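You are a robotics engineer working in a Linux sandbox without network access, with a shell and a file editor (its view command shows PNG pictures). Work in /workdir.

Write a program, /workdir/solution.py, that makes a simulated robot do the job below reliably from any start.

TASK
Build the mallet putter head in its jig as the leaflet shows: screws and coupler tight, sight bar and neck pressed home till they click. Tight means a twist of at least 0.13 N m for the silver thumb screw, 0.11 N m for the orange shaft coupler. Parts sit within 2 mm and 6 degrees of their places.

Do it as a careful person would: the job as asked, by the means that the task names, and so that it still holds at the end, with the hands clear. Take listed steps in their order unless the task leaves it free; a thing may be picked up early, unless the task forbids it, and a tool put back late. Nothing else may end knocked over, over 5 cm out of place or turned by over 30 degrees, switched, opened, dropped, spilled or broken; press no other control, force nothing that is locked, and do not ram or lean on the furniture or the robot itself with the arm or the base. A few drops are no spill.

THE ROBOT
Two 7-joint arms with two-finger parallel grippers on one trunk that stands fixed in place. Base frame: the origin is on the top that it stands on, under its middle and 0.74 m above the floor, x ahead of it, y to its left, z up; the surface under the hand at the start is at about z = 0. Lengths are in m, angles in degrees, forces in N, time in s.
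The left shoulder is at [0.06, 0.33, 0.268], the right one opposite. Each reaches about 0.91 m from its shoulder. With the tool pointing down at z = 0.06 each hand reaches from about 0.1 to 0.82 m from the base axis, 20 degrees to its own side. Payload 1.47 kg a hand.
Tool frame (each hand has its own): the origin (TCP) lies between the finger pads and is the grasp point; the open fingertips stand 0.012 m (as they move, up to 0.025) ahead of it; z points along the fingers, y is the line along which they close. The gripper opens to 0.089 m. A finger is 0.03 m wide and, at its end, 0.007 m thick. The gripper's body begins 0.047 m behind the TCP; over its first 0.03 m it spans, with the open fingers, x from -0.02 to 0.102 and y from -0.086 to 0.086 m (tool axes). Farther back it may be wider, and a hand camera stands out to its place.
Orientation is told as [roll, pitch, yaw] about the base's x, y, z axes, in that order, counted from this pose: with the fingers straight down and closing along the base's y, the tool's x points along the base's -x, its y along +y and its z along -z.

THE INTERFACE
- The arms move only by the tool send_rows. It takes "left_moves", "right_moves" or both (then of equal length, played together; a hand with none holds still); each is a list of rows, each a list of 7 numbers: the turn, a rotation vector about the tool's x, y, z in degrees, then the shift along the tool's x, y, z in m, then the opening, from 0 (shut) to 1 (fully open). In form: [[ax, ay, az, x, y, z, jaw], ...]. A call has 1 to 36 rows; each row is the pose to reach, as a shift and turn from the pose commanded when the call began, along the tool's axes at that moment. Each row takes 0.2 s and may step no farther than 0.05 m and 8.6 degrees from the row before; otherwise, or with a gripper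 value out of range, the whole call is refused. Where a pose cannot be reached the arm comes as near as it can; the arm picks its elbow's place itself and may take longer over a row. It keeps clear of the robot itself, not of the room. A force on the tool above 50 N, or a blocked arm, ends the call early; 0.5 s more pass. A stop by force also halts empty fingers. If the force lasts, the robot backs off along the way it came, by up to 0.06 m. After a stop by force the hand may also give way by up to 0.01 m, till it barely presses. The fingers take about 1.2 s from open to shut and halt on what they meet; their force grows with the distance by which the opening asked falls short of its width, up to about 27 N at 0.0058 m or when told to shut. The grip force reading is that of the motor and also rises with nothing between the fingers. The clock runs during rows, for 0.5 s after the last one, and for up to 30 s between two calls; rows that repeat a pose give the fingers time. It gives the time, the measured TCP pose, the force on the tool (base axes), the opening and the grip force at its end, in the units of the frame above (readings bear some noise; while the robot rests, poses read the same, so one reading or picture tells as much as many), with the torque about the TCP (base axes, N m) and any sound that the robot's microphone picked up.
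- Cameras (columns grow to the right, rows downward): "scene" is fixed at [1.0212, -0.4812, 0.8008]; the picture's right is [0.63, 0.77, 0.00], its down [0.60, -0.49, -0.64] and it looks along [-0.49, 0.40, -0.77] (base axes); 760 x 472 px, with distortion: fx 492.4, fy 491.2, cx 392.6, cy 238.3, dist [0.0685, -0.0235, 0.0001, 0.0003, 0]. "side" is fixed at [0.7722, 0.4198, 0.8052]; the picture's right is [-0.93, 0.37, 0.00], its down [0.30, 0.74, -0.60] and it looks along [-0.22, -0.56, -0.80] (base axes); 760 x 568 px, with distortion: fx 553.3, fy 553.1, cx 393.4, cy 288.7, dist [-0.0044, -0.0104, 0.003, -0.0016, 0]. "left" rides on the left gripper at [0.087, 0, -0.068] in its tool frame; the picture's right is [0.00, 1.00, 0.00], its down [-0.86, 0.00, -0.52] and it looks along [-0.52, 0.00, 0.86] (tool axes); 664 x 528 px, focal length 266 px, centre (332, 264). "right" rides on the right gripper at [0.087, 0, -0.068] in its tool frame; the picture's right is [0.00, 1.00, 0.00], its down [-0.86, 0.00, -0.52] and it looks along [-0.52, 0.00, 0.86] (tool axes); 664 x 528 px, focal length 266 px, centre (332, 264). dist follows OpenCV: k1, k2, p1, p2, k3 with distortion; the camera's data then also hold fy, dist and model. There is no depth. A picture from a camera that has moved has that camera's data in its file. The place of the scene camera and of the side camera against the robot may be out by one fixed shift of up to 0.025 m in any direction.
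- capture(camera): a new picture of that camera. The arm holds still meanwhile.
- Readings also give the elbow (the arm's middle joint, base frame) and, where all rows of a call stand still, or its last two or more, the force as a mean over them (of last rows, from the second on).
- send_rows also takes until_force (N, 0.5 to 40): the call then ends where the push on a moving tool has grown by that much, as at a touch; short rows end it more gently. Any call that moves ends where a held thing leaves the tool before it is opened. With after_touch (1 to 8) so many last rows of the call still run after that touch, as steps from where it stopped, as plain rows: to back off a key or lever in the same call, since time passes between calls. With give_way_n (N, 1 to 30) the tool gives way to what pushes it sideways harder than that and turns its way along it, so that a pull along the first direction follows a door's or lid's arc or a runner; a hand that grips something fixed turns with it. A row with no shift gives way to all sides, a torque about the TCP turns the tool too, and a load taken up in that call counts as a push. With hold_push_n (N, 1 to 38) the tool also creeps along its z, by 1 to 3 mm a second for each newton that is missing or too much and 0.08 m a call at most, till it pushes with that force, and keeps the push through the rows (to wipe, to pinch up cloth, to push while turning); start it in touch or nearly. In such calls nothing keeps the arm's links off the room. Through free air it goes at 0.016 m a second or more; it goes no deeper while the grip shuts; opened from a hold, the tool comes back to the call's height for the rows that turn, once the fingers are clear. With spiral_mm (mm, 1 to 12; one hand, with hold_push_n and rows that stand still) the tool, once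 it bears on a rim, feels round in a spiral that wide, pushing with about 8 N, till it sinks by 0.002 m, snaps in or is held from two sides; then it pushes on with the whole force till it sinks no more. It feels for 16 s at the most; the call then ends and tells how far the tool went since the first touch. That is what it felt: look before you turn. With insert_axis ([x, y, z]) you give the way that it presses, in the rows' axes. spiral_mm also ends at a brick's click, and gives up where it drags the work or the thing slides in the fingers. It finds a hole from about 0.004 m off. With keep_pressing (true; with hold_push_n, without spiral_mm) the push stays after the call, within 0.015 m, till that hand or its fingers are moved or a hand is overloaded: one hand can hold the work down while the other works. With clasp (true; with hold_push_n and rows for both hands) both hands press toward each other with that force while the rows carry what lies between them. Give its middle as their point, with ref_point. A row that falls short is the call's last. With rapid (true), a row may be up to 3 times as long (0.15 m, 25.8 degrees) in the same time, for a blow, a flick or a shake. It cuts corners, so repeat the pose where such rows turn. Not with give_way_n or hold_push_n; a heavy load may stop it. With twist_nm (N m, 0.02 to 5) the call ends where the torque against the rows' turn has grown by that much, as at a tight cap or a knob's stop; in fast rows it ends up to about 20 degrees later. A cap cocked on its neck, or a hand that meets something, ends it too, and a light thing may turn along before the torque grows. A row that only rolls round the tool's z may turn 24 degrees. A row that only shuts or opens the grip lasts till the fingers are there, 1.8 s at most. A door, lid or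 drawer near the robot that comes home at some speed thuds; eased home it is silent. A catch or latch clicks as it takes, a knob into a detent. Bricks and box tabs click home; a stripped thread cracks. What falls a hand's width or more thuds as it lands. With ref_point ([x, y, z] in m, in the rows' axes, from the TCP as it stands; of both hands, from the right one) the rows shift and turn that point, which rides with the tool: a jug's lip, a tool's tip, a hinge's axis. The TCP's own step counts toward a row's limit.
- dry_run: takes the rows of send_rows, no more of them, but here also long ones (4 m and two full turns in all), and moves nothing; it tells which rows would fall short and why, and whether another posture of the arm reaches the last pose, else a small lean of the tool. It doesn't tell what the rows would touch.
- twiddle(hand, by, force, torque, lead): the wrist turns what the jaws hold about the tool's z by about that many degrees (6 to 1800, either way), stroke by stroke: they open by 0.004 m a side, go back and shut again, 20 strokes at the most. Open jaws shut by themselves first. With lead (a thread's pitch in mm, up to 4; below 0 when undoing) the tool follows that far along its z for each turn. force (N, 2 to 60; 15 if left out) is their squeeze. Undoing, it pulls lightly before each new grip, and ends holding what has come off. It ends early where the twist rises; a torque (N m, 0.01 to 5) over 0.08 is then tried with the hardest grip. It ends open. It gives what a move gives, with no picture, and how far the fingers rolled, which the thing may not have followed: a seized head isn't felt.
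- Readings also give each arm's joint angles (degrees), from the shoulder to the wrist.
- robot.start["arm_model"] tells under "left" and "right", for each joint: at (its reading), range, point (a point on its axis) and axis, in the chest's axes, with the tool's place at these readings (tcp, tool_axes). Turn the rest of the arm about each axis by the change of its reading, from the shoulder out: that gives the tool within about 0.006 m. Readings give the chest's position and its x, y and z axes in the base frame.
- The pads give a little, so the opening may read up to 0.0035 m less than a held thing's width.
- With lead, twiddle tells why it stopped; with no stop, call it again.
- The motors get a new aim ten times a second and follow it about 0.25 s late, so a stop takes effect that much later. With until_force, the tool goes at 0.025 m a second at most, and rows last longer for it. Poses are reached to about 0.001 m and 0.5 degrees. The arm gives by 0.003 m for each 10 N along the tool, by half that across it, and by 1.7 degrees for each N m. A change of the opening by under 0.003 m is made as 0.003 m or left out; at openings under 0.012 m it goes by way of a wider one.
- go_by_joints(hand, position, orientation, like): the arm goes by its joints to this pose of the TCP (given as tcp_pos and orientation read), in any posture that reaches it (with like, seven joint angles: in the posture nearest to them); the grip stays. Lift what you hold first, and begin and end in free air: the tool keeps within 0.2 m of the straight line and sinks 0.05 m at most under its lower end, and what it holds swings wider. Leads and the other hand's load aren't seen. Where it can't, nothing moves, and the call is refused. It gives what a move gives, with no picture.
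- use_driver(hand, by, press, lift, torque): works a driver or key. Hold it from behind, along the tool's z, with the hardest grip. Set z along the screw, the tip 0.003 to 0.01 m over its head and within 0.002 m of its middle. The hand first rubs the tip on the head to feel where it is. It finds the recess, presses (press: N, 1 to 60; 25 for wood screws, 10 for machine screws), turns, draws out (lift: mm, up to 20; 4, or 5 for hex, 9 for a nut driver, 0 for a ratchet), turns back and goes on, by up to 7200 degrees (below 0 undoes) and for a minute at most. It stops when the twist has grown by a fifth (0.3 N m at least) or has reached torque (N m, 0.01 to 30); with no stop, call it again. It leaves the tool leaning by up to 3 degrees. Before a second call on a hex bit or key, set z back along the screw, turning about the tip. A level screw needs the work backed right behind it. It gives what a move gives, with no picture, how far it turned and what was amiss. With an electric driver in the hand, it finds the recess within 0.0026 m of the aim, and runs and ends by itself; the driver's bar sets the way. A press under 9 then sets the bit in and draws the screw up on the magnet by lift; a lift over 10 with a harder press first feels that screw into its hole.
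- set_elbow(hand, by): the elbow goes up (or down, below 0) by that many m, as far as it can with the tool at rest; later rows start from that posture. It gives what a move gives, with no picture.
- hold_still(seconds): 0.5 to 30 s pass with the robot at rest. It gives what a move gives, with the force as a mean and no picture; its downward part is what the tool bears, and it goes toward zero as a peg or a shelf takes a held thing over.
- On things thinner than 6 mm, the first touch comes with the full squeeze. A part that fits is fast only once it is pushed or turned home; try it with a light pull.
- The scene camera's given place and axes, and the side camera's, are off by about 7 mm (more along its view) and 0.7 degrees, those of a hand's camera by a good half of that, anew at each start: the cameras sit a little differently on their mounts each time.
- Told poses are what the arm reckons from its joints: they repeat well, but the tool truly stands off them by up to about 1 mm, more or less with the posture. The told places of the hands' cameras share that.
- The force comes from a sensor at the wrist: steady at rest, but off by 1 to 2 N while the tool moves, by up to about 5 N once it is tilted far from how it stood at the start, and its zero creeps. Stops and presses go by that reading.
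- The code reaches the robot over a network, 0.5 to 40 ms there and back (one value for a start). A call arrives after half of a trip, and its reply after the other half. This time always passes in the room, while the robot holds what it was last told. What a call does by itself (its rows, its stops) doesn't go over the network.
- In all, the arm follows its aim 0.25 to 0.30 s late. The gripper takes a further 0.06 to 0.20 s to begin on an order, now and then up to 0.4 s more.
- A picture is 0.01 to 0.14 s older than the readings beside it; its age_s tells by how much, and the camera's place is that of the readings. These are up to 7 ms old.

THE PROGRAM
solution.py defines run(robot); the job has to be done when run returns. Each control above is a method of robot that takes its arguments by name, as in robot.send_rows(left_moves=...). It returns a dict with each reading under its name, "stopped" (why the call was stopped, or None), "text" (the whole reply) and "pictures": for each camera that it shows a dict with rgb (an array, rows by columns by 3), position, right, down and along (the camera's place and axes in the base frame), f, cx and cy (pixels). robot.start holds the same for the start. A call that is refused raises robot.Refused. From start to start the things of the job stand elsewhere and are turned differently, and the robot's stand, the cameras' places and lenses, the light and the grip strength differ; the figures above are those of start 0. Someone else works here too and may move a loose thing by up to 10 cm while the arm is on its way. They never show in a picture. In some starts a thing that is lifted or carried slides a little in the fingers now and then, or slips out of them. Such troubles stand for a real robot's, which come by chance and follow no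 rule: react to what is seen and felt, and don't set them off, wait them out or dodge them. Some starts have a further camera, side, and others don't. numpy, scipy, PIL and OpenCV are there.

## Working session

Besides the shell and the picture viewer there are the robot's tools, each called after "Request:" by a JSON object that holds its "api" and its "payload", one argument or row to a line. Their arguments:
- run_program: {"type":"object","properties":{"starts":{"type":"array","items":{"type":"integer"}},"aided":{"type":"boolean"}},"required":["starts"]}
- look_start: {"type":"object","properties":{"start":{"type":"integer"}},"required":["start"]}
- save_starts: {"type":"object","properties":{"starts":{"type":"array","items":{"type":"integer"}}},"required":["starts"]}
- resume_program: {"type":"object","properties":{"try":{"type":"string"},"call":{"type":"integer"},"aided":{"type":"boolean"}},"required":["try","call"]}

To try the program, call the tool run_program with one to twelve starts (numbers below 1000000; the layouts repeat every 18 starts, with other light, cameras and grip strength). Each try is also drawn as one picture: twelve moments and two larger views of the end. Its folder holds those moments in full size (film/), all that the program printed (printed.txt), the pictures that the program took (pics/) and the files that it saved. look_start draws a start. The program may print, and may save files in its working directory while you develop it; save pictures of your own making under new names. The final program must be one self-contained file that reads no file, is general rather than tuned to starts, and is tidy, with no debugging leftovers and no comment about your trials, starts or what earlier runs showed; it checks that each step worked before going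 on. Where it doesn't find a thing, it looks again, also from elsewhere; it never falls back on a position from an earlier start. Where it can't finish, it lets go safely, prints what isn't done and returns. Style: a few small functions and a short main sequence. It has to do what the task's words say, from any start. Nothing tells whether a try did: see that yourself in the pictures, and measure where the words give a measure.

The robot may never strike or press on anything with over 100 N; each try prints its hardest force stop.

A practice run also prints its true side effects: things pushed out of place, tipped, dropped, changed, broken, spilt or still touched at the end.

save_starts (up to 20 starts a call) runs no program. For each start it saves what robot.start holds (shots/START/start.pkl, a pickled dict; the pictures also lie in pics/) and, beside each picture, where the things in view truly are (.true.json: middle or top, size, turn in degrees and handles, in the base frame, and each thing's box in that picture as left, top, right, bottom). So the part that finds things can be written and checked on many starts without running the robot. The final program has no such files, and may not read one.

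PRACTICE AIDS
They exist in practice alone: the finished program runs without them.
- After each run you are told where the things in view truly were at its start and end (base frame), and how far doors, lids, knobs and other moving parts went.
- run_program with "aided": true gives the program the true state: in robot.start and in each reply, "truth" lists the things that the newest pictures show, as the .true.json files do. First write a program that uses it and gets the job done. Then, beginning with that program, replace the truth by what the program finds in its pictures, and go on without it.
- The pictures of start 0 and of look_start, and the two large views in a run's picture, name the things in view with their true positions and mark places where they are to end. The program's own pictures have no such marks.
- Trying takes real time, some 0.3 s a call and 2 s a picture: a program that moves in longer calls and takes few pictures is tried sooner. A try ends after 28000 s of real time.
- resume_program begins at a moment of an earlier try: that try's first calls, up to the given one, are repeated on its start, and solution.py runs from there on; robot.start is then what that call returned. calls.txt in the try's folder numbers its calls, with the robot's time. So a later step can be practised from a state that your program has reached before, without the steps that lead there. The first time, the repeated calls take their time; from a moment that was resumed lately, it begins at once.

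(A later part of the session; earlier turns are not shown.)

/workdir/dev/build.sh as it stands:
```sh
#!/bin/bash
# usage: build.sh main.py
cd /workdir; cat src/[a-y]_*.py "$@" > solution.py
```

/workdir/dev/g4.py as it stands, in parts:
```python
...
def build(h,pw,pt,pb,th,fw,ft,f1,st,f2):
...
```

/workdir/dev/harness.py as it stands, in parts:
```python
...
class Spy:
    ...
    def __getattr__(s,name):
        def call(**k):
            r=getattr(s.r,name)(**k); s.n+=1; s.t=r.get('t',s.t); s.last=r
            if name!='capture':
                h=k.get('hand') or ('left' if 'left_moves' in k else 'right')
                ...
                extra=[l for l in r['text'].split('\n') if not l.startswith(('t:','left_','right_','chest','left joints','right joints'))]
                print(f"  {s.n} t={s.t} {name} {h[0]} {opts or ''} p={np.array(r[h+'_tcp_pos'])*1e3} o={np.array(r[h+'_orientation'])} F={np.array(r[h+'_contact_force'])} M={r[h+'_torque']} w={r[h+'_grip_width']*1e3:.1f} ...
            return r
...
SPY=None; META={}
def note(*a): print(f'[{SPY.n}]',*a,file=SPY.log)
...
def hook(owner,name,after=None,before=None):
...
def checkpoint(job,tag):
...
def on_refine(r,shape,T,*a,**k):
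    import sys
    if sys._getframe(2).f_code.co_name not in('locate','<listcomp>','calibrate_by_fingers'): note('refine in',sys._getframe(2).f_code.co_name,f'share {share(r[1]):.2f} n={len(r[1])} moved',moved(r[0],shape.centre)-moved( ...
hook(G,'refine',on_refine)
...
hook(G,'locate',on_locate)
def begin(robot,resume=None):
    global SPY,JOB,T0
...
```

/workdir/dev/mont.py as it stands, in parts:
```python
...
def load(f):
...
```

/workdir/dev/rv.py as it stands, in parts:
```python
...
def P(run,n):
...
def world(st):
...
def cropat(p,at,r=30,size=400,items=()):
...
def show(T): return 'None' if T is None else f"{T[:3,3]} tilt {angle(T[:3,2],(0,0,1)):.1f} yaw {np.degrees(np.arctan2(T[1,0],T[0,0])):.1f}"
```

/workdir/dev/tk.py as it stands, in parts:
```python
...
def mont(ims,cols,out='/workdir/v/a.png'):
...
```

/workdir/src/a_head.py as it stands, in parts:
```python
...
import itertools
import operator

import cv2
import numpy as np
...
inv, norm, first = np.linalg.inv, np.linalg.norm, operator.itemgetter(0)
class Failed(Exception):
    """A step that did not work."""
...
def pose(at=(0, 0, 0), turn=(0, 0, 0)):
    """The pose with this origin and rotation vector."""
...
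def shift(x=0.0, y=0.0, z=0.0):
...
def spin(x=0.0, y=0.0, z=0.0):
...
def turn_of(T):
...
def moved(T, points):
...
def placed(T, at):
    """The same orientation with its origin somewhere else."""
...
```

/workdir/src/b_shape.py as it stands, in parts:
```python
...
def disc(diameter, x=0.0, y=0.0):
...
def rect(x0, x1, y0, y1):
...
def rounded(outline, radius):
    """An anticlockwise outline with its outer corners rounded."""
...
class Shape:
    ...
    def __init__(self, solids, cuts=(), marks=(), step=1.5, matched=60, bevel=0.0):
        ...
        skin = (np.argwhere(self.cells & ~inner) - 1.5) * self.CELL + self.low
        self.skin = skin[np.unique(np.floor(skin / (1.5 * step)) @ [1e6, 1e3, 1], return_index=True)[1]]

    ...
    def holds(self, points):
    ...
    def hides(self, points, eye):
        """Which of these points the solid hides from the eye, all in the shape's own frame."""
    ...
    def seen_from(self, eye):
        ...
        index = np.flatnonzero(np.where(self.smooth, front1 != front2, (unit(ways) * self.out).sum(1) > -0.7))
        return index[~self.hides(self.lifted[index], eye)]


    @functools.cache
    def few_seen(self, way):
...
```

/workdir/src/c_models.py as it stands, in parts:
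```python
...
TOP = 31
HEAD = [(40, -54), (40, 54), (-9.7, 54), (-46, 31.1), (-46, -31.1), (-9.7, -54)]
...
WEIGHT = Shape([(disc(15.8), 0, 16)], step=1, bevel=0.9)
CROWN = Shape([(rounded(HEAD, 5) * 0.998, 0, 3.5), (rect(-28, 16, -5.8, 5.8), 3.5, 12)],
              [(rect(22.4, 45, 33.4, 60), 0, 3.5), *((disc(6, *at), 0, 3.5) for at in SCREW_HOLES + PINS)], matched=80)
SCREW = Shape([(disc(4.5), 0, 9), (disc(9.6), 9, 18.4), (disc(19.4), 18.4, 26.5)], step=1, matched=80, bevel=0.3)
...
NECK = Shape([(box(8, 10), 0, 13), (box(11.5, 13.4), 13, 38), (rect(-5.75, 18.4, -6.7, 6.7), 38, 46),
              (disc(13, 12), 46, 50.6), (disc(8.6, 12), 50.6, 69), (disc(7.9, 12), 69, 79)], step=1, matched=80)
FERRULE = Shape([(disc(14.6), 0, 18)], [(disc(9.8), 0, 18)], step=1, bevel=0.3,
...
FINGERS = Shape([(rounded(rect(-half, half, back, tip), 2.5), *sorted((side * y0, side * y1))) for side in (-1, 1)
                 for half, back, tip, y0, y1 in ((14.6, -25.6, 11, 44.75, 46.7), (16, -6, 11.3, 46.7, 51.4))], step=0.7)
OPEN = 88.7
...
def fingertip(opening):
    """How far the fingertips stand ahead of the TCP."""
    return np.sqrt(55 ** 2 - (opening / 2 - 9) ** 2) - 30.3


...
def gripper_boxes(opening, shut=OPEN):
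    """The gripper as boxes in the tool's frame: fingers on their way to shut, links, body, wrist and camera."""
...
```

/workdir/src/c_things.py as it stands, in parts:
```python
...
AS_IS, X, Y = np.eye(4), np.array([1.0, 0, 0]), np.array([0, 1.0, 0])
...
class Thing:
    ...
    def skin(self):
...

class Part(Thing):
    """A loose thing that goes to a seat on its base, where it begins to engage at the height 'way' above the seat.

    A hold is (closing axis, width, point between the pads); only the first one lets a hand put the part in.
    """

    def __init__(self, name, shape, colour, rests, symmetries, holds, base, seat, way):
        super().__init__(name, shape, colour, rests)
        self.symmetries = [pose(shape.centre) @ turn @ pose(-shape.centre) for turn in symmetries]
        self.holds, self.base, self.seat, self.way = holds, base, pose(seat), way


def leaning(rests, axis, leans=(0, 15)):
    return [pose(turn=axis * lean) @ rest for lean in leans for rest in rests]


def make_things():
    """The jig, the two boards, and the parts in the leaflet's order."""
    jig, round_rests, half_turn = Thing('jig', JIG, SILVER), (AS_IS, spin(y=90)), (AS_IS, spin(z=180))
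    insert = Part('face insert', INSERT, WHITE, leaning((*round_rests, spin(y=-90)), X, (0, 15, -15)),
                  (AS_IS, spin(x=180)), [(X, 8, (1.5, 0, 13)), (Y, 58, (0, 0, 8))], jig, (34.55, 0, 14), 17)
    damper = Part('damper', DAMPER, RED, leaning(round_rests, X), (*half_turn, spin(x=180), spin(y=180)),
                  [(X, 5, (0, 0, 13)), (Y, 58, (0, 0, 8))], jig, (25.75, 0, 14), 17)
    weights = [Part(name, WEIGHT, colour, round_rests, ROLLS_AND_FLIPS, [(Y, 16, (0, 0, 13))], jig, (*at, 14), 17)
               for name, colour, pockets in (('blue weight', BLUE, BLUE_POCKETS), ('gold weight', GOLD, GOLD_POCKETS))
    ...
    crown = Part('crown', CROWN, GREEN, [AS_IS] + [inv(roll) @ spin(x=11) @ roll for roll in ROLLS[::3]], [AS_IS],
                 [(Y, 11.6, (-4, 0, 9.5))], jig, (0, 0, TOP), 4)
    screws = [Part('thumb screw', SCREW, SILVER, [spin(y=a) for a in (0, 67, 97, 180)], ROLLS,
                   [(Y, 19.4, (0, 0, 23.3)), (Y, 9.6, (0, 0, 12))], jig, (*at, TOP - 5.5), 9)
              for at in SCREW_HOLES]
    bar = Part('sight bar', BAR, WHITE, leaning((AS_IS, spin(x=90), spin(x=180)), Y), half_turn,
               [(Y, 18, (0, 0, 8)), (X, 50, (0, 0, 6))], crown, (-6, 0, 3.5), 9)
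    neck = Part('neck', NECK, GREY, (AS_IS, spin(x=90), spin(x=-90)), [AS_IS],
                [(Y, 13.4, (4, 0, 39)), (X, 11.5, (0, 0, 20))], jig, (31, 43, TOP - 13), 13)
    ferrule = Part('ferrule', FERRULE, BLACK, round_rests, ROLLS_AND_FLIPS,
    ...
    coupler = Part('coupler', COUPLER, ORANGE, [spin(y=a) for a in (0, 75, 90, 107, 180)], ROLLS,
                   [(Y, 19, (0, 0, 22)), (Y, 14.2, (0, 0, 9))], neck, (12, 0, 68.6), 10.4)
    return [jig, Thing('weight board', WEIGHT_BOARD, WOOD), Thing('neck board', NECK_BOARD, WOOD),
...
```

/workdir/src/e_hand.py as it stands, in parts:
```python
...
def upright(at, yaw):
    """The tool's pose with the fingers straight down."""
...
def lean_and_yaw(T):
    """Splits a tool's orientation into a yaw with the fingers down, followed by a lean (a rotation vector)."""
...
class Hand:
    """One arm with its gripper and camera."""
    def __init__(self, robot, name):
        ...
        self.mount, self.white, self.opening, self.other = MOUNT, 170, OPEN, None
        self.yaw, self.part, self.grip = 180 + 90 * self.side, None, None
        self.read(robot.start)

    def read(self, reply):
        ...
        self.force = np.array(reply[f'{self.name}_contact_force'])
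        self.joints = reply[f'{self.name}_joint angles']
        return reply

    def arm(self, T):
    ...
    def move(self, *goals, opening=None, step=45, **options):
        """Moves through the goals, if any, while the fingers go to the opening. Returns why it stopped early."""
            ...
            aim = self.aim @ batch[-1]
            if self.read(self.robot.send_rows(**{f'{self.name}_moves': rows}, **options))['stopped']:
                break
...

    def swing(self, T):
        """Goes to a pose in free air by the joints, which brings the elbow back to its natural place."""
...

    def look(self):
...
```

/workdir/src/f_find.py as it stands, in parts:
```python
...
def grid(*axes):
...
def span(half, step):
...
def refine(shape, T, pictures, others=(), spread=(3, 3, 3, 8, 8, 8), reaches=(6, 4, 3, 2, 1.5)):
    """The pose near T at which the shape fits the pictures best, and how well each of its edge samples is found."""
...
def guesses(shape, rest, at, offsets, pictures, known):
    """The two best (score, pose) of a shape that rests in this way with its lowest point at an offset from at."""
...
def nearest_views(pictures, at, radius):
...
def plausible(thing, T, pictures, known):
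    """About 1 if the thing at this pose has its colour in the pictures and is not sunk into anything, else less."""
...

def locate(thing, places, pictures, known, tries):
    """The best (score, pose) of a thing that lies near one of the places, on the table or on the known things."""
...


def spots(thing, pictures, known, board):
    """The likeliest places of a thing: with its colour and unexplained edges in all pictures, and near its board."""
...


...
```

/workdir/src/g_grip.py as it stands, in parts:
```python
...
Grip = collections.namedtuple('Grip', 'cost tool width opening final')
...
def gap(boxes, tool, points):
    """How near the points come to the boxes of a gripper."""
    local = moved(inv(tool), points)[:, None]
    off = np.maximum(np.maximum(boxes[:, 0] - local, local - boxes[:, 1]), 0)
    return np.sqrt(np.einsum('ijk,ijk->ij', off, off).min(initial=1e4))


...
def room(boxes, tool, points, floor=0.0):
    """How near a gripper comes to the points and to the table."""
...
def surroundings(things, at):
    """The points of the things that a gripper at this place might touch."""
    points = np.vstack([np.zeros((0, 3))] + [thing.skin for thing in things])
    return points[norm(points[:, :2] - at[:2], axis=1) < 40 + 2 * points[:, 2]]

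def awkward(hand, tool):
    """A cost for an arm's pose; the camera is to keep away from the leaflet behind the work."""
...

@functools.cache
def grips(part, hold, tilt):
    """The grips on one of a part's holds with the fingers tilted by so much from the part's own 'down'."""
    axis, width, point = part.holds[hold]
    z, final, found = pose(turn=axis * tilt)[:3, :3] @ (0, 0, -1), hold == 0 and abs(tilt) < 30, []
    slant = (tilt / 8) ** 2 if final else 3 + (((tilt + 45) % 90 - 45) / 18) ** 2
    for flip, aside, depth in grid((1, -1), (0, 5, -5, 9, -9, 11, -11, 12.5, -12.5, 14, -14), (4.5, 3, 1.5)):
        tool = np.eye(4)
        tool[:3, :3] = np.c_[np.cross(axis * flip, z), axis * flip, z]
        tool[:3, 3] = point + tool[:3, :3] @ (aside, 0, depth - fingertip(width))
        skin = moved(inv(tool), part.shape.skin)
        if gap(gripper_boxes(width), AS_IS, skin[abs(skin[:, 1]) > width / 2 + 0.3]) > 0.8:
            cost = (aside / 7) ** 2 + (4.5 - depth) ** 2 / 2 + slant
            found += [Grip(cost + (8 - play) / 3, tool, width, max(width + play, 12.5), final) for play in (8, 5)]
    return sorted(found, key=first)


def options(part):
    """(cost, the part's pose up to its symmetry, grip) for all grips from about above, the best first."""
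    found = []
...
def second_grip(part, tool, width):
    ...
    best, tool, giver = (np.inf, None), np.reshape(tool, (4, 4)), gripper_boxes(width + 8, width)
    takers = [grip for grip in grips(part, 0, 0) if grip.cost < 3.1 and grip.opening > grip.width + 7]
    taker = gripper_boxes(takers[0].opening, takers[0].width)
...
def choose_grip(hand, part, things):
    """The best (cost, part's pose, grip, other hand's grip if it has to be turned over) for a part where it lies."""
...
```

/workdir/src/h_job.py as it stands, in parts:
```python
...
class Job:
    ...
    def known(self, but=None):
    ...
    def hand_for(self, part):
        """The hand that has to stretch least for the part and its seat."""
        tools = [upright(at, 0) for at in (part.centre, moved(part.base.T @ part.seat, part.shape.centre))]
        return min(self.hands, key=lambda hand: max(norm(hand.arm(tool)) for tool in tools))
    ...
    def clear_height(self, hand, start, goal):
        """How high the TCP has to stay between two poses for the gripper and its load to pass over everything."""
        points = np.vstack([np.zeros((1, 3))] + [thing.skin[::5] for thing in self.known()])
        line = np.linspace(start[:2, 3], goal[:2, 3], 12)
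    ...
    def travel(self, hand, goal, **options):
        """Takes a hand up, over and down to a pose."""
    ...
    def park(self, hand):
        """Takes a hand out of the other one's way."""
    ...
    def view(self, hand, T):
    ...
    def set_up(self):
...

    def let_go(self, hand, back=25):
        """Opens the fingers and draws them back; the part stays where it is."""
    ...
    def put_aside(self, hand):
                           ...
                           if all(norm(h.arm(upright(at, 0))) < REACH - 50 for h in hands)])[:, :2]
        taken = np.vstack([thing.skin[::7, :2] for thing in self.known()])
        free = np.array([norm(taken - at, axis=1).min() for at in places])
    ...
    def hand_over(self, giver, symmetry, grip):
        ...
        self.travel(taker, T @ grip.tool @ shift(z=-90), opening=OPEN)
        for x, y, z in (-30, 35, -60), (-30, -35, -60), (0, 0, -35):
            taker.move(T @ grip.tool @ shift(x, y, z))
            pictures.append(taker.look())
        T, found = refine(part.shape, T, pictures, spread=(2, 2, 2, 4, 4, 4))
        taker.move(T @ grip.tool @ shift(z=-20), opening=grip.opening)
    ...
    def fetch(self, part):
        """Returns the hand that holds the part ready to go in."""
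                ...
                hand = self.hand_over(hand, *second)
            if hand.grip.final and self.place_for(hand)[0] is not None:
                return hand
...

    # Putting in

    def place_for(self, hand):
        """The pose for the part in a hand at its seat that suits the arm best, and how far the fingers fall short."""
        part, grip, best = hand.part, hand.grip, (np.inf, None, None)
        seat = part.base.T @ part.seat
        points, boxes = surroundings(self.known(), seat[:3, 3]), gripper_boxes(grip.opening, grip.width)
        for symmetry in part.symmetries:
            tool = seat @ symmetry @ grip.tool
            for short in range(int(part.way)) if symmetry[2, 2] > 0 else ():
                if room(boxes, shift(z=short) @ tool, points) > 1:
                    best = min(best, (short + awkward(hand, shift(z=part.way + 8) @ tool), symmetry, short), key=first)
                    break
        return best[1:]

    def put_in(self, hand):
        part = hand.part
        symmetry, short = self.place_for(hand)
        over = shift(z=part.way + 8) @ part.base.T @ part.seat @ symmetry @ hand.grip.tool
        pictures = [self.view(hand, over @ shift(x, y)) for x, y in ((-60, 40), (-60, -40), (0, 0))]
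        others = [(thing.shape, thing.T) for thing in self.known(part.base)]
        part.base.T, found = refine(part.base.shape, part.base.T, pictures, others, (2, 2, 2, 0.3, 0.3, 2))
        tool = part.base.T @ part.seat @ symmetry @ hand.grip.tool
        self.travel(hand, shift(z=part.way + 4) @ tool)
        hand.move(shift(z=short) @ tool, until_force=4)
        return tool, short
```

```bash
cd /workdir; python3 - <<'E'
s=open('src/b_shape.py').read()
s=s.replace("self.skin = skin[np.unique(np.floor(skin / (1.5 * step)) @ [1e6, 1e3, 1], return_index=True)[1]]","skin = skin[np.unique(np.floor(skin / 1.5) @ [1e6, 1e3, 1], return_index=True)[1]]\n        self.skin = np.vstack([skin, self.points[~self.smooth]])")
s=s.replace("        return index[~self.hides(self.lifted[index], eye)]\n\n\n","        return index[~self.hides(self.lifted[index], eye)]\n\n")
open('src/b_shape.py','w').write(s)
s=open('src/g_grip.py').read()
s=s.replace('''    """How near the points come to the boxes of a gripper."""
    local = moved(inv(tool), points)[:, None]
''','''    """How near the points come to the boxes of a gripper, up to 4 mm."""
    local = moved(inv(tool), points)
    local = local[(local[:, 2] < -42) | ((abs(local[:, 0]) < 21) & (local[:, 2] < 29))][:, None]
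''').replace("min(initial=1e4)","min(initial=16)")
s=s.replace("return points[norm(points[:, :2] - at[:2], axis=1) < 40 + 2 * points[:, 2]]","return points[(points[:, 2] > 1) & (norm(points[:, :2] - at[:2], axis=1) < 40 + 2 * points[:, 2])]")
open('src/g_grip.py','w').write(s)
s=open('src/h_job.py').read()
s=s.replace("thing.skin[::5]","thing.skin[::17]").replace("thing.skin[::7, :2]","thing.skin[::17, :2]")
s=s.replace("(-30, 35, -60), (-30, -35, -60), (0, 0, -35)","(20, 40, -55), (20, -40, -55), (0, 0, -30)")
open('src/h_job.py','w').write(s)
E
timeout 200 python3 dev/t.py
cat > dev/m_t3.py <<'E'
def run(robot):
    job=begin(robot,('009_start0',260)); h=job.right; part=h.part
    h.move(hold_push_n=4)
    for k in range(3):
        h.read(SPY.twiddle(hand='right',by=720,force=15,torque=0.18,lead=0.8))
        h.look()
        if 'twist' in h.reply['text'].lower() and k>0: break
    h.opening=27; job.let_go(h); part.T=part.base.T@part.seat
    ps=[job.view(h,h.aim@shift(x,y)) for x,y in ((-30,40),(-30,-40),(20,0))]
    part.T,f=refine(part.shape,part.T,ps,[(t.shape,t.T) for t in job.known(part)]); job.done.append(part)
    checkpoint(job,'screw 1')
    J=job.jig.T
    for at,top in (((25,0),34.5),((100,0),0)):
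        T=upright(moved(J,np.array([*at,top+fingertip(12.5)])),180)
        job.travel(h,shift(z=6)@T,opening=12.5); h.move(shift(z=-3)@T,until_force=2); note('touch',h.T[2,3]-T[2,3],h.force)
        h.move(hold_push_n=3); note('touch3',h.T[2,3]-T[2,3],h.force)
        h.move(hold_push_n=10); note('touch10',h.T[2,3]-T[2,3],h.force)
        h.move(shift(z=10)@T); note('up',h.T[2,3]-T[2,3],h.force)
    checkpoint(job,'touched')
    bar,neck,ferrule,coupler=job.parts[9:]
    for part in (bar,neck):
        h=job.fetch(part); tool,short=job.put_in(h); note('short',short,'left',h.T[:3,3]-tool[:3,3]); checkpoint(job,'in '+part.name)
        for f in (8,16,24):
            h.move(hold_push_n=f); note('left',h.T[:3,3]-tool[:3,3]); h.look()
        job.let_go(h); part.T=part.base.T@part.seat; job.done.append(part)
        ps=[job.view(h,h.aim@shift(x,y)) for x,y in ((-30,40),(-30,-40),(20,0))]
        part.T,f=refine(part.shape,part.T,ps,[(t.shape,t.T) for t in job.known(part)])
        checkpoint(job,'placed '+part.name)
E
dev/build.sh dev/harness.py dev/m_t3.py; python3 -c "import solution"
```

```text
[493.16 198.62  11.12] tilt 95.4 yaw 139.7
jig [0.44 4.   4.   4.   4.   4.   4.   4.   4.   4.   4.   4.  ]
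weight board [4. 4. 4. 4. 4. 4. 4. 4. 4. 4. 4. 4.]
neck board [4.   4.   4.   4.   2.26 4.   4.   4.   4.   4.   4.   4.  ]
face insert [4. 4. 4. 4. 4. 4. 4. 4. 4. 4. 4. 4.]
damper [4. 4. 4. 4. 4. 4. 4. 4. 4. 4. 4. 4.]
blue weight [4. 4. 4. 4. 4. 4. 4. 4. 4. 4. 4. 4.]
blue weight [4. 4. 4. 4. 4. 4. 4. 4. 4. 4. 4. 4.]
gold weight [4. 4. 4. 4. 4. 4. 4. 4. 4. 4. 4. 4.]
gold weight [4. 4. 4. 4. 4. 4. 4. 4. 4. 4. 4. 4.]
crown [4. 4. 4. 4. 4. 4. 4. 4. 4. 4. 4. 4.]
thumb screw [3.45 4.   4.   4.   3.96 4.   4.   4.   4.   4.   4.   4.  ]
thumb screw [4. 4. 4. 4. 4. 4. 4. 4. 4. 4. 4. 4.]
sight bar [4. 4. 4. 4. 4. 4. 4. 4. 4. 4. 4. 4.]
neck [4. 4. 4. 4. 4. 4. 4. 4. 4. 4. 4. 4.]
ferrule [4. 4. 4. 4. 4. 4. 4. 4. 4. 4. 4. 4.]
coupler [4. 4. 4. 4. 4. 4. 4. 4. 4. 4. 4. 4.]
2.8290111795605064Traceback (most recent call last):
  File "/workdir/dev/t.py", line 13, in <module>
    h=Hand(FakeRobot,'left'); c,U,g,_=choose_grip(h,s,[t for t in th if t.T is not None and t is not s]); print(c,(U@g.tool)[:3,3],lean_and_yaw(U@g.tool),g.opening)
                                                                                                                     ^^^^^^
AttributeError: 'NoneType' object has no attribute 'tool'
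```

Request:
{"api": "resume_program", "payload": {
  "try": "009_start0",
  "call": 260
}}

```text
start 0: the program ran to its end; ended at 587 s after 90 calls; force stops 0; side effects: none; picture: runs/010_start0/film.png
truly, at the start (base frame, m): gold putter weight middle [0.637, -0.423, 0.017], turned -144.0 degrees; gold putter weight middle [0.597, -0.428, 0.017], turned -12.0 degrees; blue putter weight middle [0.572, -0.28, 0.017], turned 167.0 degrees; blue putter weight middle [0.535, -0.424, 0.017], turned -112.0 degrees; white face insert middle [0.617, -0.274, 0.017], turned 91.0 degrees; red damper strip middle [0.499, -0.451, 0.017], turned -82.0 degrees; green crown plate middle [0.492, -0.19, 0.02], turned 31.0 degrees; black ferrule middle [0.486, 0.22, 0.018], turned -176.0 degrees; silver thumb screw middle [0.624, 0.211, 0.019], turned 130.0 degrees; silver thumb screw middle [0.532, 0.067, 0.019], turned 38.0 degrees; white sight bar middle [0.576, 0.14, 0.015], turned -86.0 degrees; gray putter neck middle [0.517, 0.165, 0.05], turned 90.0 degrees; orange shaft coupler middle [0.671, 0.238, 0.009], turned 160.0 degrees; putter leaflet middle [0.245, -0.021, 0.133], turned 103.0 degrees; putter weight board middle [0.561, -0.32, 0.008], turned 91.0 degrees; putter neck board middle [0.55, 0.165, 0.012], turned 90.0 degrees
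truly, at the end (base frame, m): gold putter weight middle [0.543, -0.101, 0.023], turned -155.0 degrees; gold putter weight middle [0.543, -0.02, 0.023], turned -10.0 degrees; blue putter weight middle [0.499, -0.043, 0.023], turned -160.0 degrees; blue putter weight middle [0.499, -0.077, 0.023], turned -147.0 degrees; white face insert middle [0.567, -0.061, 0.023], turned 90.0 degrees; red damper strip middle [0.556, -0.061, 0.023], turned -90.0 degrees; green crown plate middle [0.528, -0.06, 0.038], turned 90.0 degrees; black ferrule middle [0.486, 0.219, 0.018], turned -176.0 degrees; silver thumb screw middle [0.517, -0.095, 0.039], turned 112.0 degrees; silver thumb screw middle [0.53, 0.069, 0.019], turned 103.0 degrees; white sight bar middle [0.525, -0.06, 0.041], turned -90.0 degrees; gray putter neck middle [0.568, -0.018, 0.058], turned 90.0 degrees; orange shaft coupler middle [0.671, 0.238, 0.009], turned 160.0 degrees; mallet head middle [0.527, -0.06, 0.023], turned 90.0 degrees; putter jig middle [0.53, -0.06, 0.01], turned 90.0 degrees; putter neck board middle [0.55, 0.164, 0.012], turned 90.0 degrees
```

```bash
cd /workdir; grep -E '^\[|\{' runs/010_start0/log.txt | sed -e 's/M=\[/M[/; s/send_rows//' | cut -c1-420
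```

```text
  261 t=342.4  r {'hold_push_n': 4} p=[517.8 -95.6  75. ] o=[  -0.1    0.1 -179.6] F=[-2.4 -0.9  6.1] M[-0.1, 0.11, -0.02] w=18.9/26.8
  262 t=392.8 twiddle r {'by': 720, 'force': 15, 'torque': 0.18, 'lead': 0.8} p=[517.4 -95.6  74.5] o=[   0.1    0.2 -179.9] F=[0.1 0.6 0.2] M[-0.09, 0.0, 0.0] w=28.1/0.0 fingers rolled: 720.0 strokes: 6
  264 t=443.9 twiddle r {'by': 720, 'force': 15, 'torque': 0.18, 'lead': 0.8} p=[516.8 -95.2  74.2] o=[  0.1  -0.2 179.7] F=[0.  0.3 0.1] M[-0.05, 0.02, 0.0] w=27.5/0.1 fingers rolled: 720.0 strokes: 6
  266 t=500.8 twiddle r {'by': 720, 'force': 15, 'torque': 0.18, 'lead': 0.8} p=[516.8 -96.   77.1] o=[ 0.5 -0.1 71.6] F=[0.1 0.5 0.3] M[-0.07, 0.01, 0.0] w=26.9/0.0 fingers rolled: 667.0 strokes: 6 stopped: it turns too hard, or the strokes slip, at about 0.17 N m
[275] refine in run share 0.49 n=292 moved [-0.4 -0.5  1.8] [1.  0.  0.2] [516.7 -95.5  26.3] tilt 1.1 yaw 0.3
[275] CHECKPOINT screw 1 real 515 cpu 1
  277 t=511.4  r {'until_force': 2} p=[555.5 -60.3  60.2] o=[  0.   0. 180.] F=[-0.5  0.4  1.3] M[-0.1, 0.04, 0.0] w=12.8/0.2 stopped in row 2 (right hand): the force on the tool changed by as much as was asked; the commanded pose now lies on the row's line, as far along as the tool got
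[277] touch 1.8839338037573725 [-0.5  0.4  1.3]
  278 t=512.4  r {'hold_push_n': 3} p=[555.6 -60.3  60.2] o=[  0.    0.1 180. ] F=[-0.4  0.2  2.8] M[-0.06, 0.04, 0.0] w=12.8/0.3
[278] touch3 1.8839338037573725 [-0.4  0.2  2.8]
  279 t=513.3  r {'hold_push_n': 10} p=[555.7 -60.2  60.1] o=[  0.   0. 180.] F=[-4.6 -2.  10.4] M[-0.12, 0.13, 0.02] w=12.8/0.1
[279] touch10 1.7839338037573782 [-4.6 -2.  10.4]
[280] up 4.983933803757374 [0.1 0.7 0.2]
  282 t=517.5  r {'until_force': 2} p=[630.6 -59.6  25.4] o=[  0.    0.1 180. ] F=[0.2 0.6 0.8] M[-0.08, 0.0, 0.0] w=12.8/0.0 stopped in row 2 (right hand): the force on the tool changed by as much as was asked; the commanded pose now lies on the row's line, as far along as the tool got
[282] touch 1.3237744872069186 [0.2 0.6 0.8]
  283 t=518.5  r {'hold_push_n': 3} p=[630.5 -59.7  25.4] o=[  0.    0.1 180. ] F=[-1.6 -0.1  4.1] M[-0.11, 0.09, 0.0] w=12.8/0.0
[283] touch3 1.3237744872069186 [-1.6 -0.1  4.1]
  284 t=519.4  r {'hold_push_n': 10} p=[630.7 -59.6  25.4] o=[  0.   0. 180.] F=[-4.7 -1.7  9. ] M[-0.12, 0.16, 0.0] w=12.8/0.1
[284] touch10 1.3237744872069186 [-4.7 -1.7  9. ]
[285] up 4.223774487206917 [-0.1  0.5  0.2]
[285] CHECKPOINT touched real 547 cpu 1
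[286] grip sight bar 2.8 w18+5 tilt6 at[ 2.3  0.  29.6] final=True -> None
[292] locate sight bar 0.92 [575.7 139.8   8.1] tilt 0.6 yaw 4.0 moved [ 0.5 -0.2 -0.1]
[292] grip sight bar 2.4 w18+5 tilt0 at[-5.   0.  28.2] final=True -> None
  294 t=534.9  l {'until_force': 5} p=[570.6 138.8  37.9] o=[  -0.1   -0.6 -176. ] F=[-1.6 -0.3  3.1] M[0.1, -0.05, 0.03] w=22.4/0.1
[302] refine in put_in share 0.57 n=1317 moved [ 0.3  0.1 -0.2] [0.1 0.2 0.1] [530.1 -60.2  29.8] tilt 0.2 yaw 0.2
  304 t=546.3  l {'until_force': 4} p=[518.9 -60.8  71.4] o=[ -0.1  -0.1 180. ] F=[-0.4 -0.1  0. ] M[0.01, -0.04, 0.0] w=18.0/27.3 stopped in row 1 (left hand): the force on the tool changed by as much as was asked; the commanded pose now lies on the row's line, as far along as the tool got
[304] short 0 left [ 0.5 -0.5  8.2]
[304] CHECKPOINT in sight bar real 592 cpu 3
  305 t=547.3  l {'hold_push_n': 8} p=[518.3 -60.   65.5] o=[ -0.1  -0.1 180. ] F=[-0.1 -0.2  0.2] M[0.02, 0.0, 0.0] w=18.0/26.4
[305] left [-0.1  0.3  2.3]
  307 t=548.3  l {'hold_push_n': 16} p=[518.8 -60.9  64.5] o=[  -0.1    0.2 -179.8] F=[-6.2  5.9 17.2] M[0.18, 0.15, 0.09] w=18.0/27.2
[307] left [ 0.4 -0.6  1.3]
  309 t=549.2  l {'hold_push_n': 24} p=[518.8 -60.5  63.8] o=[  -0.2    0.1 -179.8] F=[-9.4  9.2 22.6] M[0.23, 0.22, 0.09] w=18.0/26.8 heard: snap
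[309] left [ 0.4 -0.2  0.6]
[318] refine in run share 0.75 n=547 moved [0.5 0.  1.1] [-1.8  1.   0.1] [524.5 -60.4  34.5] tilt 1.9 yaw 0.2
[318] CHECKPOINT placed sight bar real 615 cpu 3
[318] grip neck 0.0 w13.4+8 tilt0 at[ 4.   0.  59.2] final=True -> None
[324] locate neck 0.52 [510.4 164.6  10.4] tilt 0.4 yaw 0.0 moved [ 0.4 -0.7  0.1]
[324] grip neck 0.0 w13.4+8 tilt0 at[ 4.   0.  59.2] final=True -> None
  326 t=565.8  l {'until_force': 5} p=[514.  164.   69.1] o=[ -0.2   0.2 179.8] F=[ 0.  -0.3  0.2] M[0.04, 0.02, 0.0] w=23.1/0.0
[334] refine in put_in share 0.62 n=2366 moved [-0.4 -0.  -0.3] [-0.1  0.1 -0. ] [529.7 -60.1  -1.2] tilt 0.1 yaw 0.0
  336 t=577.0  l {'until_force': 4} p=[564.6 -17.6  77.5] o=[  -0.2    0.2 -180. ] F=[-0.2 -0.2  0.9] M[0.03, -0.01, 0.0] w=14.8/26.7 stopped in row 2 (left hand): the force on the tool changed by as much as was asked; the commanded pose now lies on the row's line, as far along as the tool got
[336] short 0 left [ 0.1 -0.4  1.9]
[336] CHECKPOINT in neck real 654 cpu 5
  337 t=578.0  l {'hold_push_n': 8} p=[565.  -17.9  77.3] o=[  -0.3    0.1 -180. ] F=[-3.   1.9  7.5] M[0.1, 0.08, 0.0] w=14.8/26.8
[337] left [ 0.5 -0.7  1.7]
  339 t=578.9  l {'hold_push_n': 16} p=[566.3 -17.9  76.5] o=[  -0.1    0.4 -180. ] F=[-2.9  2.4 11.5] M[0.18, 0.11, -0.02] w=14.8/26.9
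[339] left [ 1.8 -0.7  0.9]
  341 t=579.9  l {'hold_push_n': 24} p=[568.3 -17.7  74.9] o=[  -0.1    0.8 -180. ] F=[-4.4  5.8 20. ] M[0.16, 0.05, -0.05] w=14.8/27.2 heard: snap
[341] left [ 3.8 -0.5 -0.7]
[350] refine in run share 0.46 n=702 moved [ 0.5 -0.2 -0.3] [-0.8 -0.9 -1.8] [561.8 -17.7  16.5] tilt 1.3 yaw -1.7
[350] CHECKPOINT placed neck real 680 cpu 5
```

```bash
cd /workdir; sed -n '/^  309/,/^  313/p; /^  341/,/^  345/p' runs/010_start0/log.txt | cut -c1-150; cat > dev/t.py <<'E'
exec(open('/workdir/dev/rv.py').read())
r='010_start0'
ims=[cropat(P(r,n),(515,165,55),40,400) for n in (320,322,324)]
ims+=[cropat(P(r,n),(565,-17,55),40,400) for n in (334,338,342)]
ims+=[cropat(P(r,n),(555,-30,50),55,400) for n in (346,348,350)]
mont(ims,3)
E
timeout 200 python3 dev/t.py
```

```text
  309 t=549.2 send_rows l {'hold_push_n': 24} p=[518.8 -60.5  63.8] o=[  -0.2    0.1 -179.8] F=[-9.4  9.2 22.6] M=[0.23, 0.22, 0.09] w=18.0/26.8 heard
[309] left [ 0.4 -0.2  0.6]
  311 t=550.9 send_rows l  p=[518.6 -60.2  63.8] o=[  -0.1   -0.1 -179.8] F=[-0.2 -0.3  0.5] M=[0.03, -0.02, 0.0] w=23.1/0.1
  312 t=552.0 send_rows l  p=[518.9 -60.3  76. ] o=[  -0.1   -0.1 -179.8] F=[-0.4 -0.5  0.5] M=[0.07, -0.04, 0.0] w=23.1/0.1
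  313 t=553.6 send_rows l  p=[ 488.7 -100.5   89. ] o=[  -0.1   -0.1 -179.9] F=[ 0.  -0.2  0.1] M=[0.01, 0.02, 0.0] w=23.1/0.1
  341 t=579.9 send_rows l {'hold_push_n': 24} p=[568.3 -17.7  74.9] o=[  -0.1    0.8 -180. ] F=[-4.4  5.8 20. ] M=[0.16, 0.05, -0.05] w=14.8/27.2 hear
[341] left [ 3.8 -0.5 -0.7]
  343 t=582.0 send_rows l  p=[567.8 -17.7  74.9] o=[ -0.1   1.2 180. ] F=[-0.3  0.   0.5] M=[-0.01, -0.02, 0.0] w=21.6/0.0
  344 t=583.1 send_rows l  p=[564.4 -17.8  86.9] o=[ -0.3   0.1 180. ] F=[ 0.1 -0.1  0.6] M=[0.01, 0.03, 0.0] w=21.6/0.2
  345 t=584.9 send_rows l  p=[534.4 -57.3 132.9] o=[ -0.3   0.2 180. ] F=[-0.2 -0.1  0.4] M=[0.01, -0.01, 0.01] w=21.6/0.1
```

View /workdir/v/a.png

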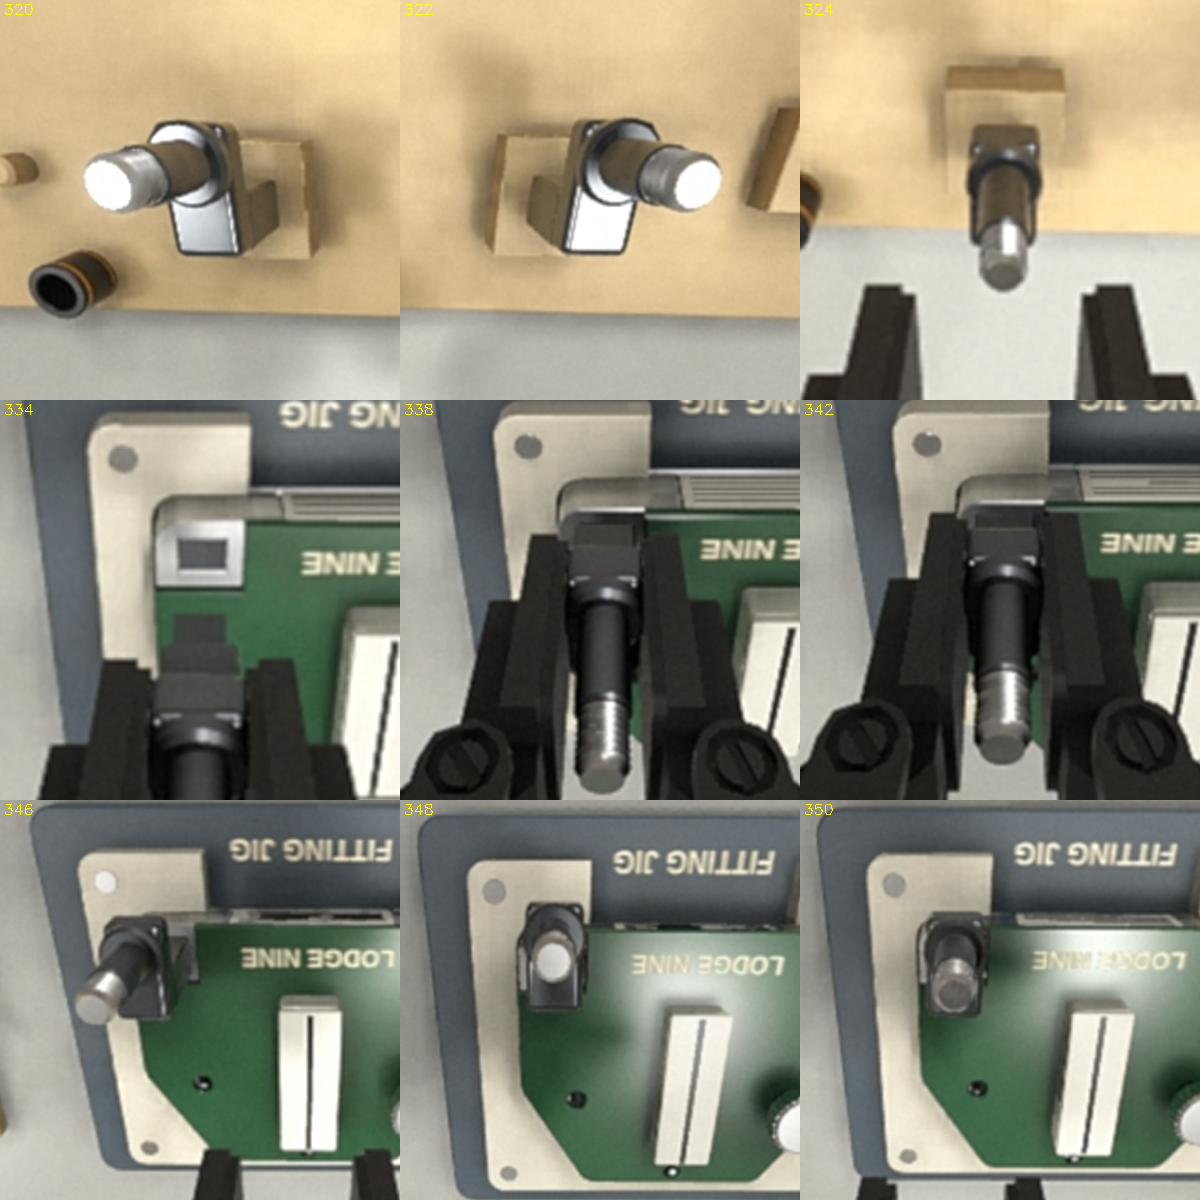

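```bash
cd /workdir
python3 - <<'E'
s=open('src/c_models.py').read()
s=s.replace("((14.6, -25.6, 11, 44.75, 46.7), (16, -6, 11.3, 46.7, 51.4))","((14.6, -26.5, 10.1, 44.75, 46.7), (16, -6.9, 10.4, 46.7, 51.4))")
s=s.replace("** 2) - 30.3","** 2) - 29.7")
s=s.replace("(disc(13, 12), 46, 50.6)","(disc(14.6, 12), 46, 50.6)")
s=s.replace("(rounded(HEAD, 5) * 0.998, 0, 3.5), (rect(-28, 16, -5.8, 5.8), 3.5, 12)","(rounded(HEAD, 5) * 0.998, 0, 3.8), (rect(-28, 16, -5.8, 5.8), 3.8, 12)")
s=s.replace("(rect(22.4, 45, 33.4, 60), 0, 3.5), *((disc(6, *at), 0, 3.5)","(rect(22.4, 45, 33.4, 60), 0, 3.8), *((disc(6, *at), 0, 3.8)")
open('src/c_models.py','w').write(s)

s=open('src/c_things.py').read()
a=s.index("class Part(Thing)"); b=s.index("def leaning")
s=s[:a]+'''class Part(Thing):
    """A loose thing that goes to a seat on its base.

    A hold is (closing axis, width, point between the pads); only the first one lets a hand put the part in.
    The part meets the rim of its seat at the height 'rim' above it and slides down to the height 'catch'. From there
    it is pressed till it clicks, or turned to a torque if it has one.
    """

    def __init__(self, name, shape, colour, rests, symmetries, holds, base, seat, rim, catch=0.0, torque=0.0):
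        super().__init__(name, shape, colour, rests)
        self.symmetries = [pose(shape.centre) @ turn @ pose(-shape.centre) for turn in symmetries]
        self.holds, self.base, self.offset, self.rim, self.catch, self.torque = holds, base, seat, rim, catch, torque

    @property
    def seat(self):
        return self.base.T @ pose(self.offset)


'''+s[b:]
s=s.replace("(34.55, 0, 14), 17)","(34.55, 0, 15), 16)").replace("(25.75, 0, 14), 17)","(25.75, 0, 15), 16)").replace("(*at, 14), 17)","(*at, 15), 16)")
s=s.replace("jig, (*at, TOP - 5.5), 9)","jig, (*at, 26), 9, 5.5, 0.13)")
s=s.replace("crown, (-6, 0, 3.5), 9)","crown, (-6, 0, 4), 8, 2)")
s=s.replace("[(Y, 13.4, (4, 0, 39)), (X, 11.5, (0, 0, 20))], jig, (31, 43, TOP - 13), 13)","[(Y, 13.6, (-3, 0, 39)), (X, 11.5, (0, 0, 20))], jig, (31, 43, 18.3), 13, 2)")
s=s.replace("(12, 0, 68.6), 10.4)","(12, 0, 68.6), 10.4, 6, 0.11)")
s=s.replace("[(Y, 11.6, (-4, 0, 9.5))]","[(Y, 12, (-4, 0, 10.5))]")
open('src/c_things.py','w').write(s)

s=open('src/g_grip.py').read()
a=s.index("@functools.cache\ndef grips"); b=s.index("def options")
s=s[:a]+'''@functools.cache
def grips(part, hold, tilt):
    """The grips on one of a part's holds with the fingers tilted by so much from the part's own 'down'."""
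    axis, width, point = part.holds[hold]
    z, found = pose(turn=axis * tilt)[:3, :3] @ (0, 0, -1), []
    for flip, aside, depth in grid((1, -1), (0, 5, -5, 9, -9, 11, -11, 12.5, -12.5, 14, -14), (4.5, 3, 1.5, 0, -1.5)):
        tool = np.eye(4)
        tool[:3, :3] = np.c_[np.cross(axis * flip, z), axis * flip, z]
        tool[:3, 3] = point + tool[:3, :3] @ (aside, 0, depth - fingertip(width))
        skin = moved(inv(tool), part.shape.skin)
        if gap(gripper_boxes(width), AS_IS, skin[abs(skin[:, 1]) > width / 2 + 0.3]) > 0.8:
            final = hold == 0 and depth > 0 and (tilt == aside == 0 if part.torque else abs(tilt) < 30)
            slant = (tilt / 8) ** 2 if final else 3 + (((tilt + 45) % 90 - 45) / 18) ** 2
            cost = (aside / 7) ** 2 + (4.5 - depth) ** 2 / 2 + slant
            found += [Grip(cost + (8 - play) / 3, tool, width, max(width + play, 12.5), final) for play in (8, 5)]
    return sorted(found, key=first)


'''+s[b:]
s=s.replace("if grip.cost < 3.1 and grip.opening > grip.width + 7]","if grip.final and grip.cost < 3.1 and grip.opening > grip.width + 7]")
open('src/g_grip.py','w').write(s)

s=open('src/e_hand.py').read()
s=s.replace("self.yaw, self.part, self.grip = 180 + 90 * self.side, None, None","self.yaw, self.part, self.grip, self.clicked = 180 + 90 * self.side, None, None, False")
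s=s.replace('''        self.joints = reply[f'{self.name}_joint angles']
''','''        self.joints = reply[f'{self.name}_joint angles']
        self.clicked |= bool(re.search('heard:.*(snap|click)', reply.get('text', '')))
''')
s=s.replace('''    def swing(self, T):''','''    def push(self, force, **options):
        """Presses straight down with this force."""
        down = (-self.T[2, :3]).tolist()
        self.move(*[self.aim] * 4, hold_push_n=force, **options, **({'insert_axis': down} if options else {}))

    def twiddle(self, by, torque):
        """Screws in what is between the fingers. Returns the torque that ended it, or None if it still turns."""
        reply = self.read(self.robot.twiddle(hand=self.name, by=by, force=15, torque=torque, lead=0.8))
        found = re.search(r'([\\d.]+) N m', reply['stopped'] or '')
        return found and float(found[1])

    def swing(self, T):''')
open('src/e_hand.py','w').write(s)
s=open('src/a_head.py').read()
s=s.replace("import operator\n","import operator\nimport re\n")
open('src/a_head.py','w').write(s)

s=open('src/f_find.py').read()
a=s.index("def locate("); b=s.index("def spots(")
s=s[:a]+'''def fit(thing, T, pictures, known, **options):
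    """Refines a thing's pose T. Returns (score, pose)."""
    T, found = refine(thing.shape, T, pictures, [(k.shape, k.T) for k in known], **options)
    edges = found.sum() / (0.7 * len(found) + 0.1 * len(pictures) * (~thing.shape.smooth).sum())
    return edges * plausible(thing, T, pictures, known), T


def locate(thing, places, pictures, known, tries):
    """The best (score, pose) of a thing that lies near one of the places, on the table or on the known things."""
    shape, starts = thing.shape, []
    ground, reach = np.vstack([np.zeros(3)] + [k.skin for k in known]), 8 if shape.radius < 20 else 12
    for at in places:
        views = nearest_views(pictures, at, shape.radius)
        top = ground[norm(ground[:, :2] - at[:2], axis=1) < 15, 2].max(initial=0) if thing.holds else 0
        offsets = grid(span(reach, 2), span(reach, 2), np.arange(0, min(top, 36) + 3, 4.5))
        for rest in thing.rests if len(views) > 1 else ():
            starts += [(score * plausible(thing, T, views, known), T, views)
                       for score, T in guesses(shape, rest, (*at[:2], 0), offsets, views, known)]
    return max((fit(thing, T, views, known, reaches=(6, 6, 4, 4, 3, 2, 1.5))
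                for _, T, views in sorted(starts, key=first, reverse=True)[:tries]), key=first, default=(0, None))


'''+s[b:]
open('src/f_find.py','w').write(s)

s=open('src/h_job.py').read()
s=s.replace("moved(part.base.T @ part.seat, part.shape.centre)","moved(part.seat, part.shape.centre)")
s=s.replace("T, found = refine(part.shape, T, pictures, spread=(2, 2, 2, 4, 4, 4))","T, _ = refine(part.shape, T, pictures, spread=(2, 2, 2, 2, 2, 2))")
s=s.replace("def let_go(self, hand, back=25):","def let_go(self, hand, back=35):")
a=s.index("    # Putting in")
s=s[:a]+'''    # Putting in

    def place_for(self, hand):
        """Which of its like poses the part in a hand is to have, and how far the fingers have to stop short."""
        part, grip, best = hand.part, hand.grip, (np.inf, None, None)
        points, boxes = surroundings(self.known(), part.seat[:3, 3]), gripper_boxes(grip.opening, grip.width)
        for symmetry in [s for s in part.symmetries if s[2, 2] > 0]:
            tool = part.seat @ symmetry @ grip.tool
            cost = awkward(hand, shift(z=part.rim + 8) @ tool @ spin(z=50 * bool(part.torque)))
            for short in range(int(part.rim)) if cost < best[0] else ():
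                if room(boxes, shift(z=short) @ tool, points) > 0.9:
                    best = min(best, (cost + short / 2, symmetry, short), key=first)
                    break
        return best[1:]

    def line_up(self, hand):
        """Holds the part just over its seat. Returns the tool's pose with the part home, and the height to let go."""
        part = hand.part
        symmetry, short = self.place_for(hand)
        over = shift(z=part.rim + 8) @ part.seat @ symmetry @ hand.grip.tool
        pictures = [self.view(hand, over @ shift(x, y)) for x, y in ((-60, 40), (-60, -40), (0, 0))]
        others = [(thing.shape, thing.T) for thing in self.known(part.base)]
        part.base.T, _ = refine(part.base.shape, part.base.T, pictures, others, (2, 2, 2, 0.1, 0.1, 2))
        held(hand, pictures)
        tool = part.seat @ symmetry @ hand.grip.tool
        self.travel(hand, shift(z=part.rim + 4) @ tool)
        return tool, short

    def put_in(self, hand):
        """Lowers the part into its seat, feeling for the opening if it meets the rim, and fastens it."""
        part = hand.part
        tool, short = self.line_up(hand)
        limit, hand.clicked = tool[2, 3] + max(short, part.catch) + 1.8, False
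        hand.move(shift(z=short) @ tool, until_force=4)
        if hand.T[2, 3] > limit:
            hand.push(8, spiral_mm=4)
        if hand.T[2, 3] > limit:
            hand.move(shift(z=part.rim + 10) @ tool)
            raise Failed(f'the {part.name} did not go in')
        if part.torque:
            self.tighten(hand, tool)
        elif part.catch:
            self.press_home(hand)
        self.let_go(hand)

    def press_home(self, hand):
        for force in 22, 30, 38:
            if not hand.clicked:
                hand.push(force)
        if not hand.clicked:
            raise Failed(f'the {hand.part.name} did not click')

    def tighten(self, hand, tool):
        part = hand.part
        hand.push(3)
        for by in 360, 720, 720, 720, 720, 720, 720:
            torque = hand.twiddle(by, 1.5 * part.torque)
            if torque:
                break
            hand.move(tool, opening=hand.grip.opening)
        if not torque or torque < 1.1 * part.torque:
            raise Failed(f'the {part.name} did not get tight')

    def check(self, hand, part):
        """Looks whether a part sits in its place."""
        over = placed(hand.aim, part.seat[:3, 3] + (0, 0, part.shape.high[2] + 45))
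        pictures = [self.view(hand, over @ shift(x, y)) for x, y in ((-30, 45), (-30, -45), (10, 0))]
        score, T = max((fit(part, shift(z=z) @ part.seat, pictures, self.known(part), spread=(1, 1, 3, 2, 2, 2))
                        for z in (0, 3, 6, 9)), key=first)
        part.T = T
        return score, T

    def assemble(self, part):
        hand = self.fetch(part)
        self.put_in(hand)
        self.check(hand, part)
        self.done.append(part)


def held(hand, pictures):
    """Measures how the part lies in the fingers."""
    views = [copy.copy(p) for p in pictures]
    for view in views:
        view.tool, view.grippers = AS_IS, [(AS_IS, view.grippers[0][1])]
    return refine(hand.part.shape, inv(hand.grip.tool), views, spread=(1.5, 0.3, 3, 1, 5, 1))
'''
s=s.replace("self.place_for(hand)[0] is not None","self.place_for(hand)[0] is not None")
open('src/h_job.py','w').write(s)
s=open('dev/harness.py').read()
s=s.replace("not in('locate','<listcomp>','calibrate_by_fingers')","not in('fit','<listcomp>','calibrate_by_fingers')")
s=s.replace("def begin(","""hook(Job,'check',lambda r,j,h,p:note('check',p.name,f'{r[0]:.2f}',(inv(p.seat)@r[1])[:3,3],turn_of(inv(p.seat)@r[1])))
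hook(Job,'line_up',lambda r,j,h:(note('tool',r[0][:3,3],'short',r[1]),checkpoint(j,'lined up '+h.part.name)))
hook(Job,'assemble',lambda r,j,p:checkpoint(j,'placed '+p.name))
hook(Job,'set_up',lambda r,j:checkpoint(j,'setup'))
hook(Job,'pick_up',lambda r,j,p:checkpoint(j,'picked '+p.name))
def begin(""")
s=s.replace('''*extra,file=s.log)''','''*extra,r['stopped'] and name=='twiddle' and 'STOPPED='+r['stopped'] or '',file=s.log)''')
open('dev/harness.py','w').write(s)
E
cat > dev/m_run.py <<'E'
def run(robot):
    job=begin(robot); job.set_up()
    for part in job.parts:
        try: job.assemble(part)
        except Failed as e:
            note('FAILED',e); print('FAILED',e)
            for h in job.hands:
                if h.part: job.let_go(h)
                h.move(shift(z=30)@h.aim)
            if part.name in ('crown','neck'): break
    for h in job.hands: job.park(h)
E
dev/build.sh dev/harness.py dev/m_run.py; python3 -c "import solution"
cat > dev/t.py <<'E'
exec(open('/workdir/dev/rv.py').read())
import time
p=P('009_start2',235); th=world(p.state)
s=th[10]; s.T,f=refine(SCREW,s.T,[P('009_start2',n) for n in (231,233,235)]); print(show(s.T))
pk=pickle.load(open('shots/0/start.pkl','rb'))
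class FakeRobot: start=pk
t0=time.time()
h=Hand(FakeRobot,'left'); c,U,g,_=choose_grip(h,s,[t for t in th if t.T is not None and t is not s]); print(time.time()-t0,c,(U@g.tool)[:3,3],lean_and_yaw(U@g.tool),g.opening,moved(inv(g.tool),np.array([0,0,23.3])))
for n in (th[13],):
    for t in th[3:13]: t.T=None
    c,U,g,_=choose_grip(h,n,[t for t in th if t.T is not None and t is not n]); print(c,g.tool[:3,3])
E
timeout 300 python3 dev/t.py
```

```text
[493.16 198.62  11.12] tilt 95.4 yaw 139.7
7.284257173538208 26.46554179421461 [515.17 189.76  33.4 ] (array([-12.11,   8.3 ,   0.  ]), np.float64(143.89351342164244)) 24.4 [ 0.   0.  25.3]
0.5134858522947667 [-8.    0.   59.76]
```

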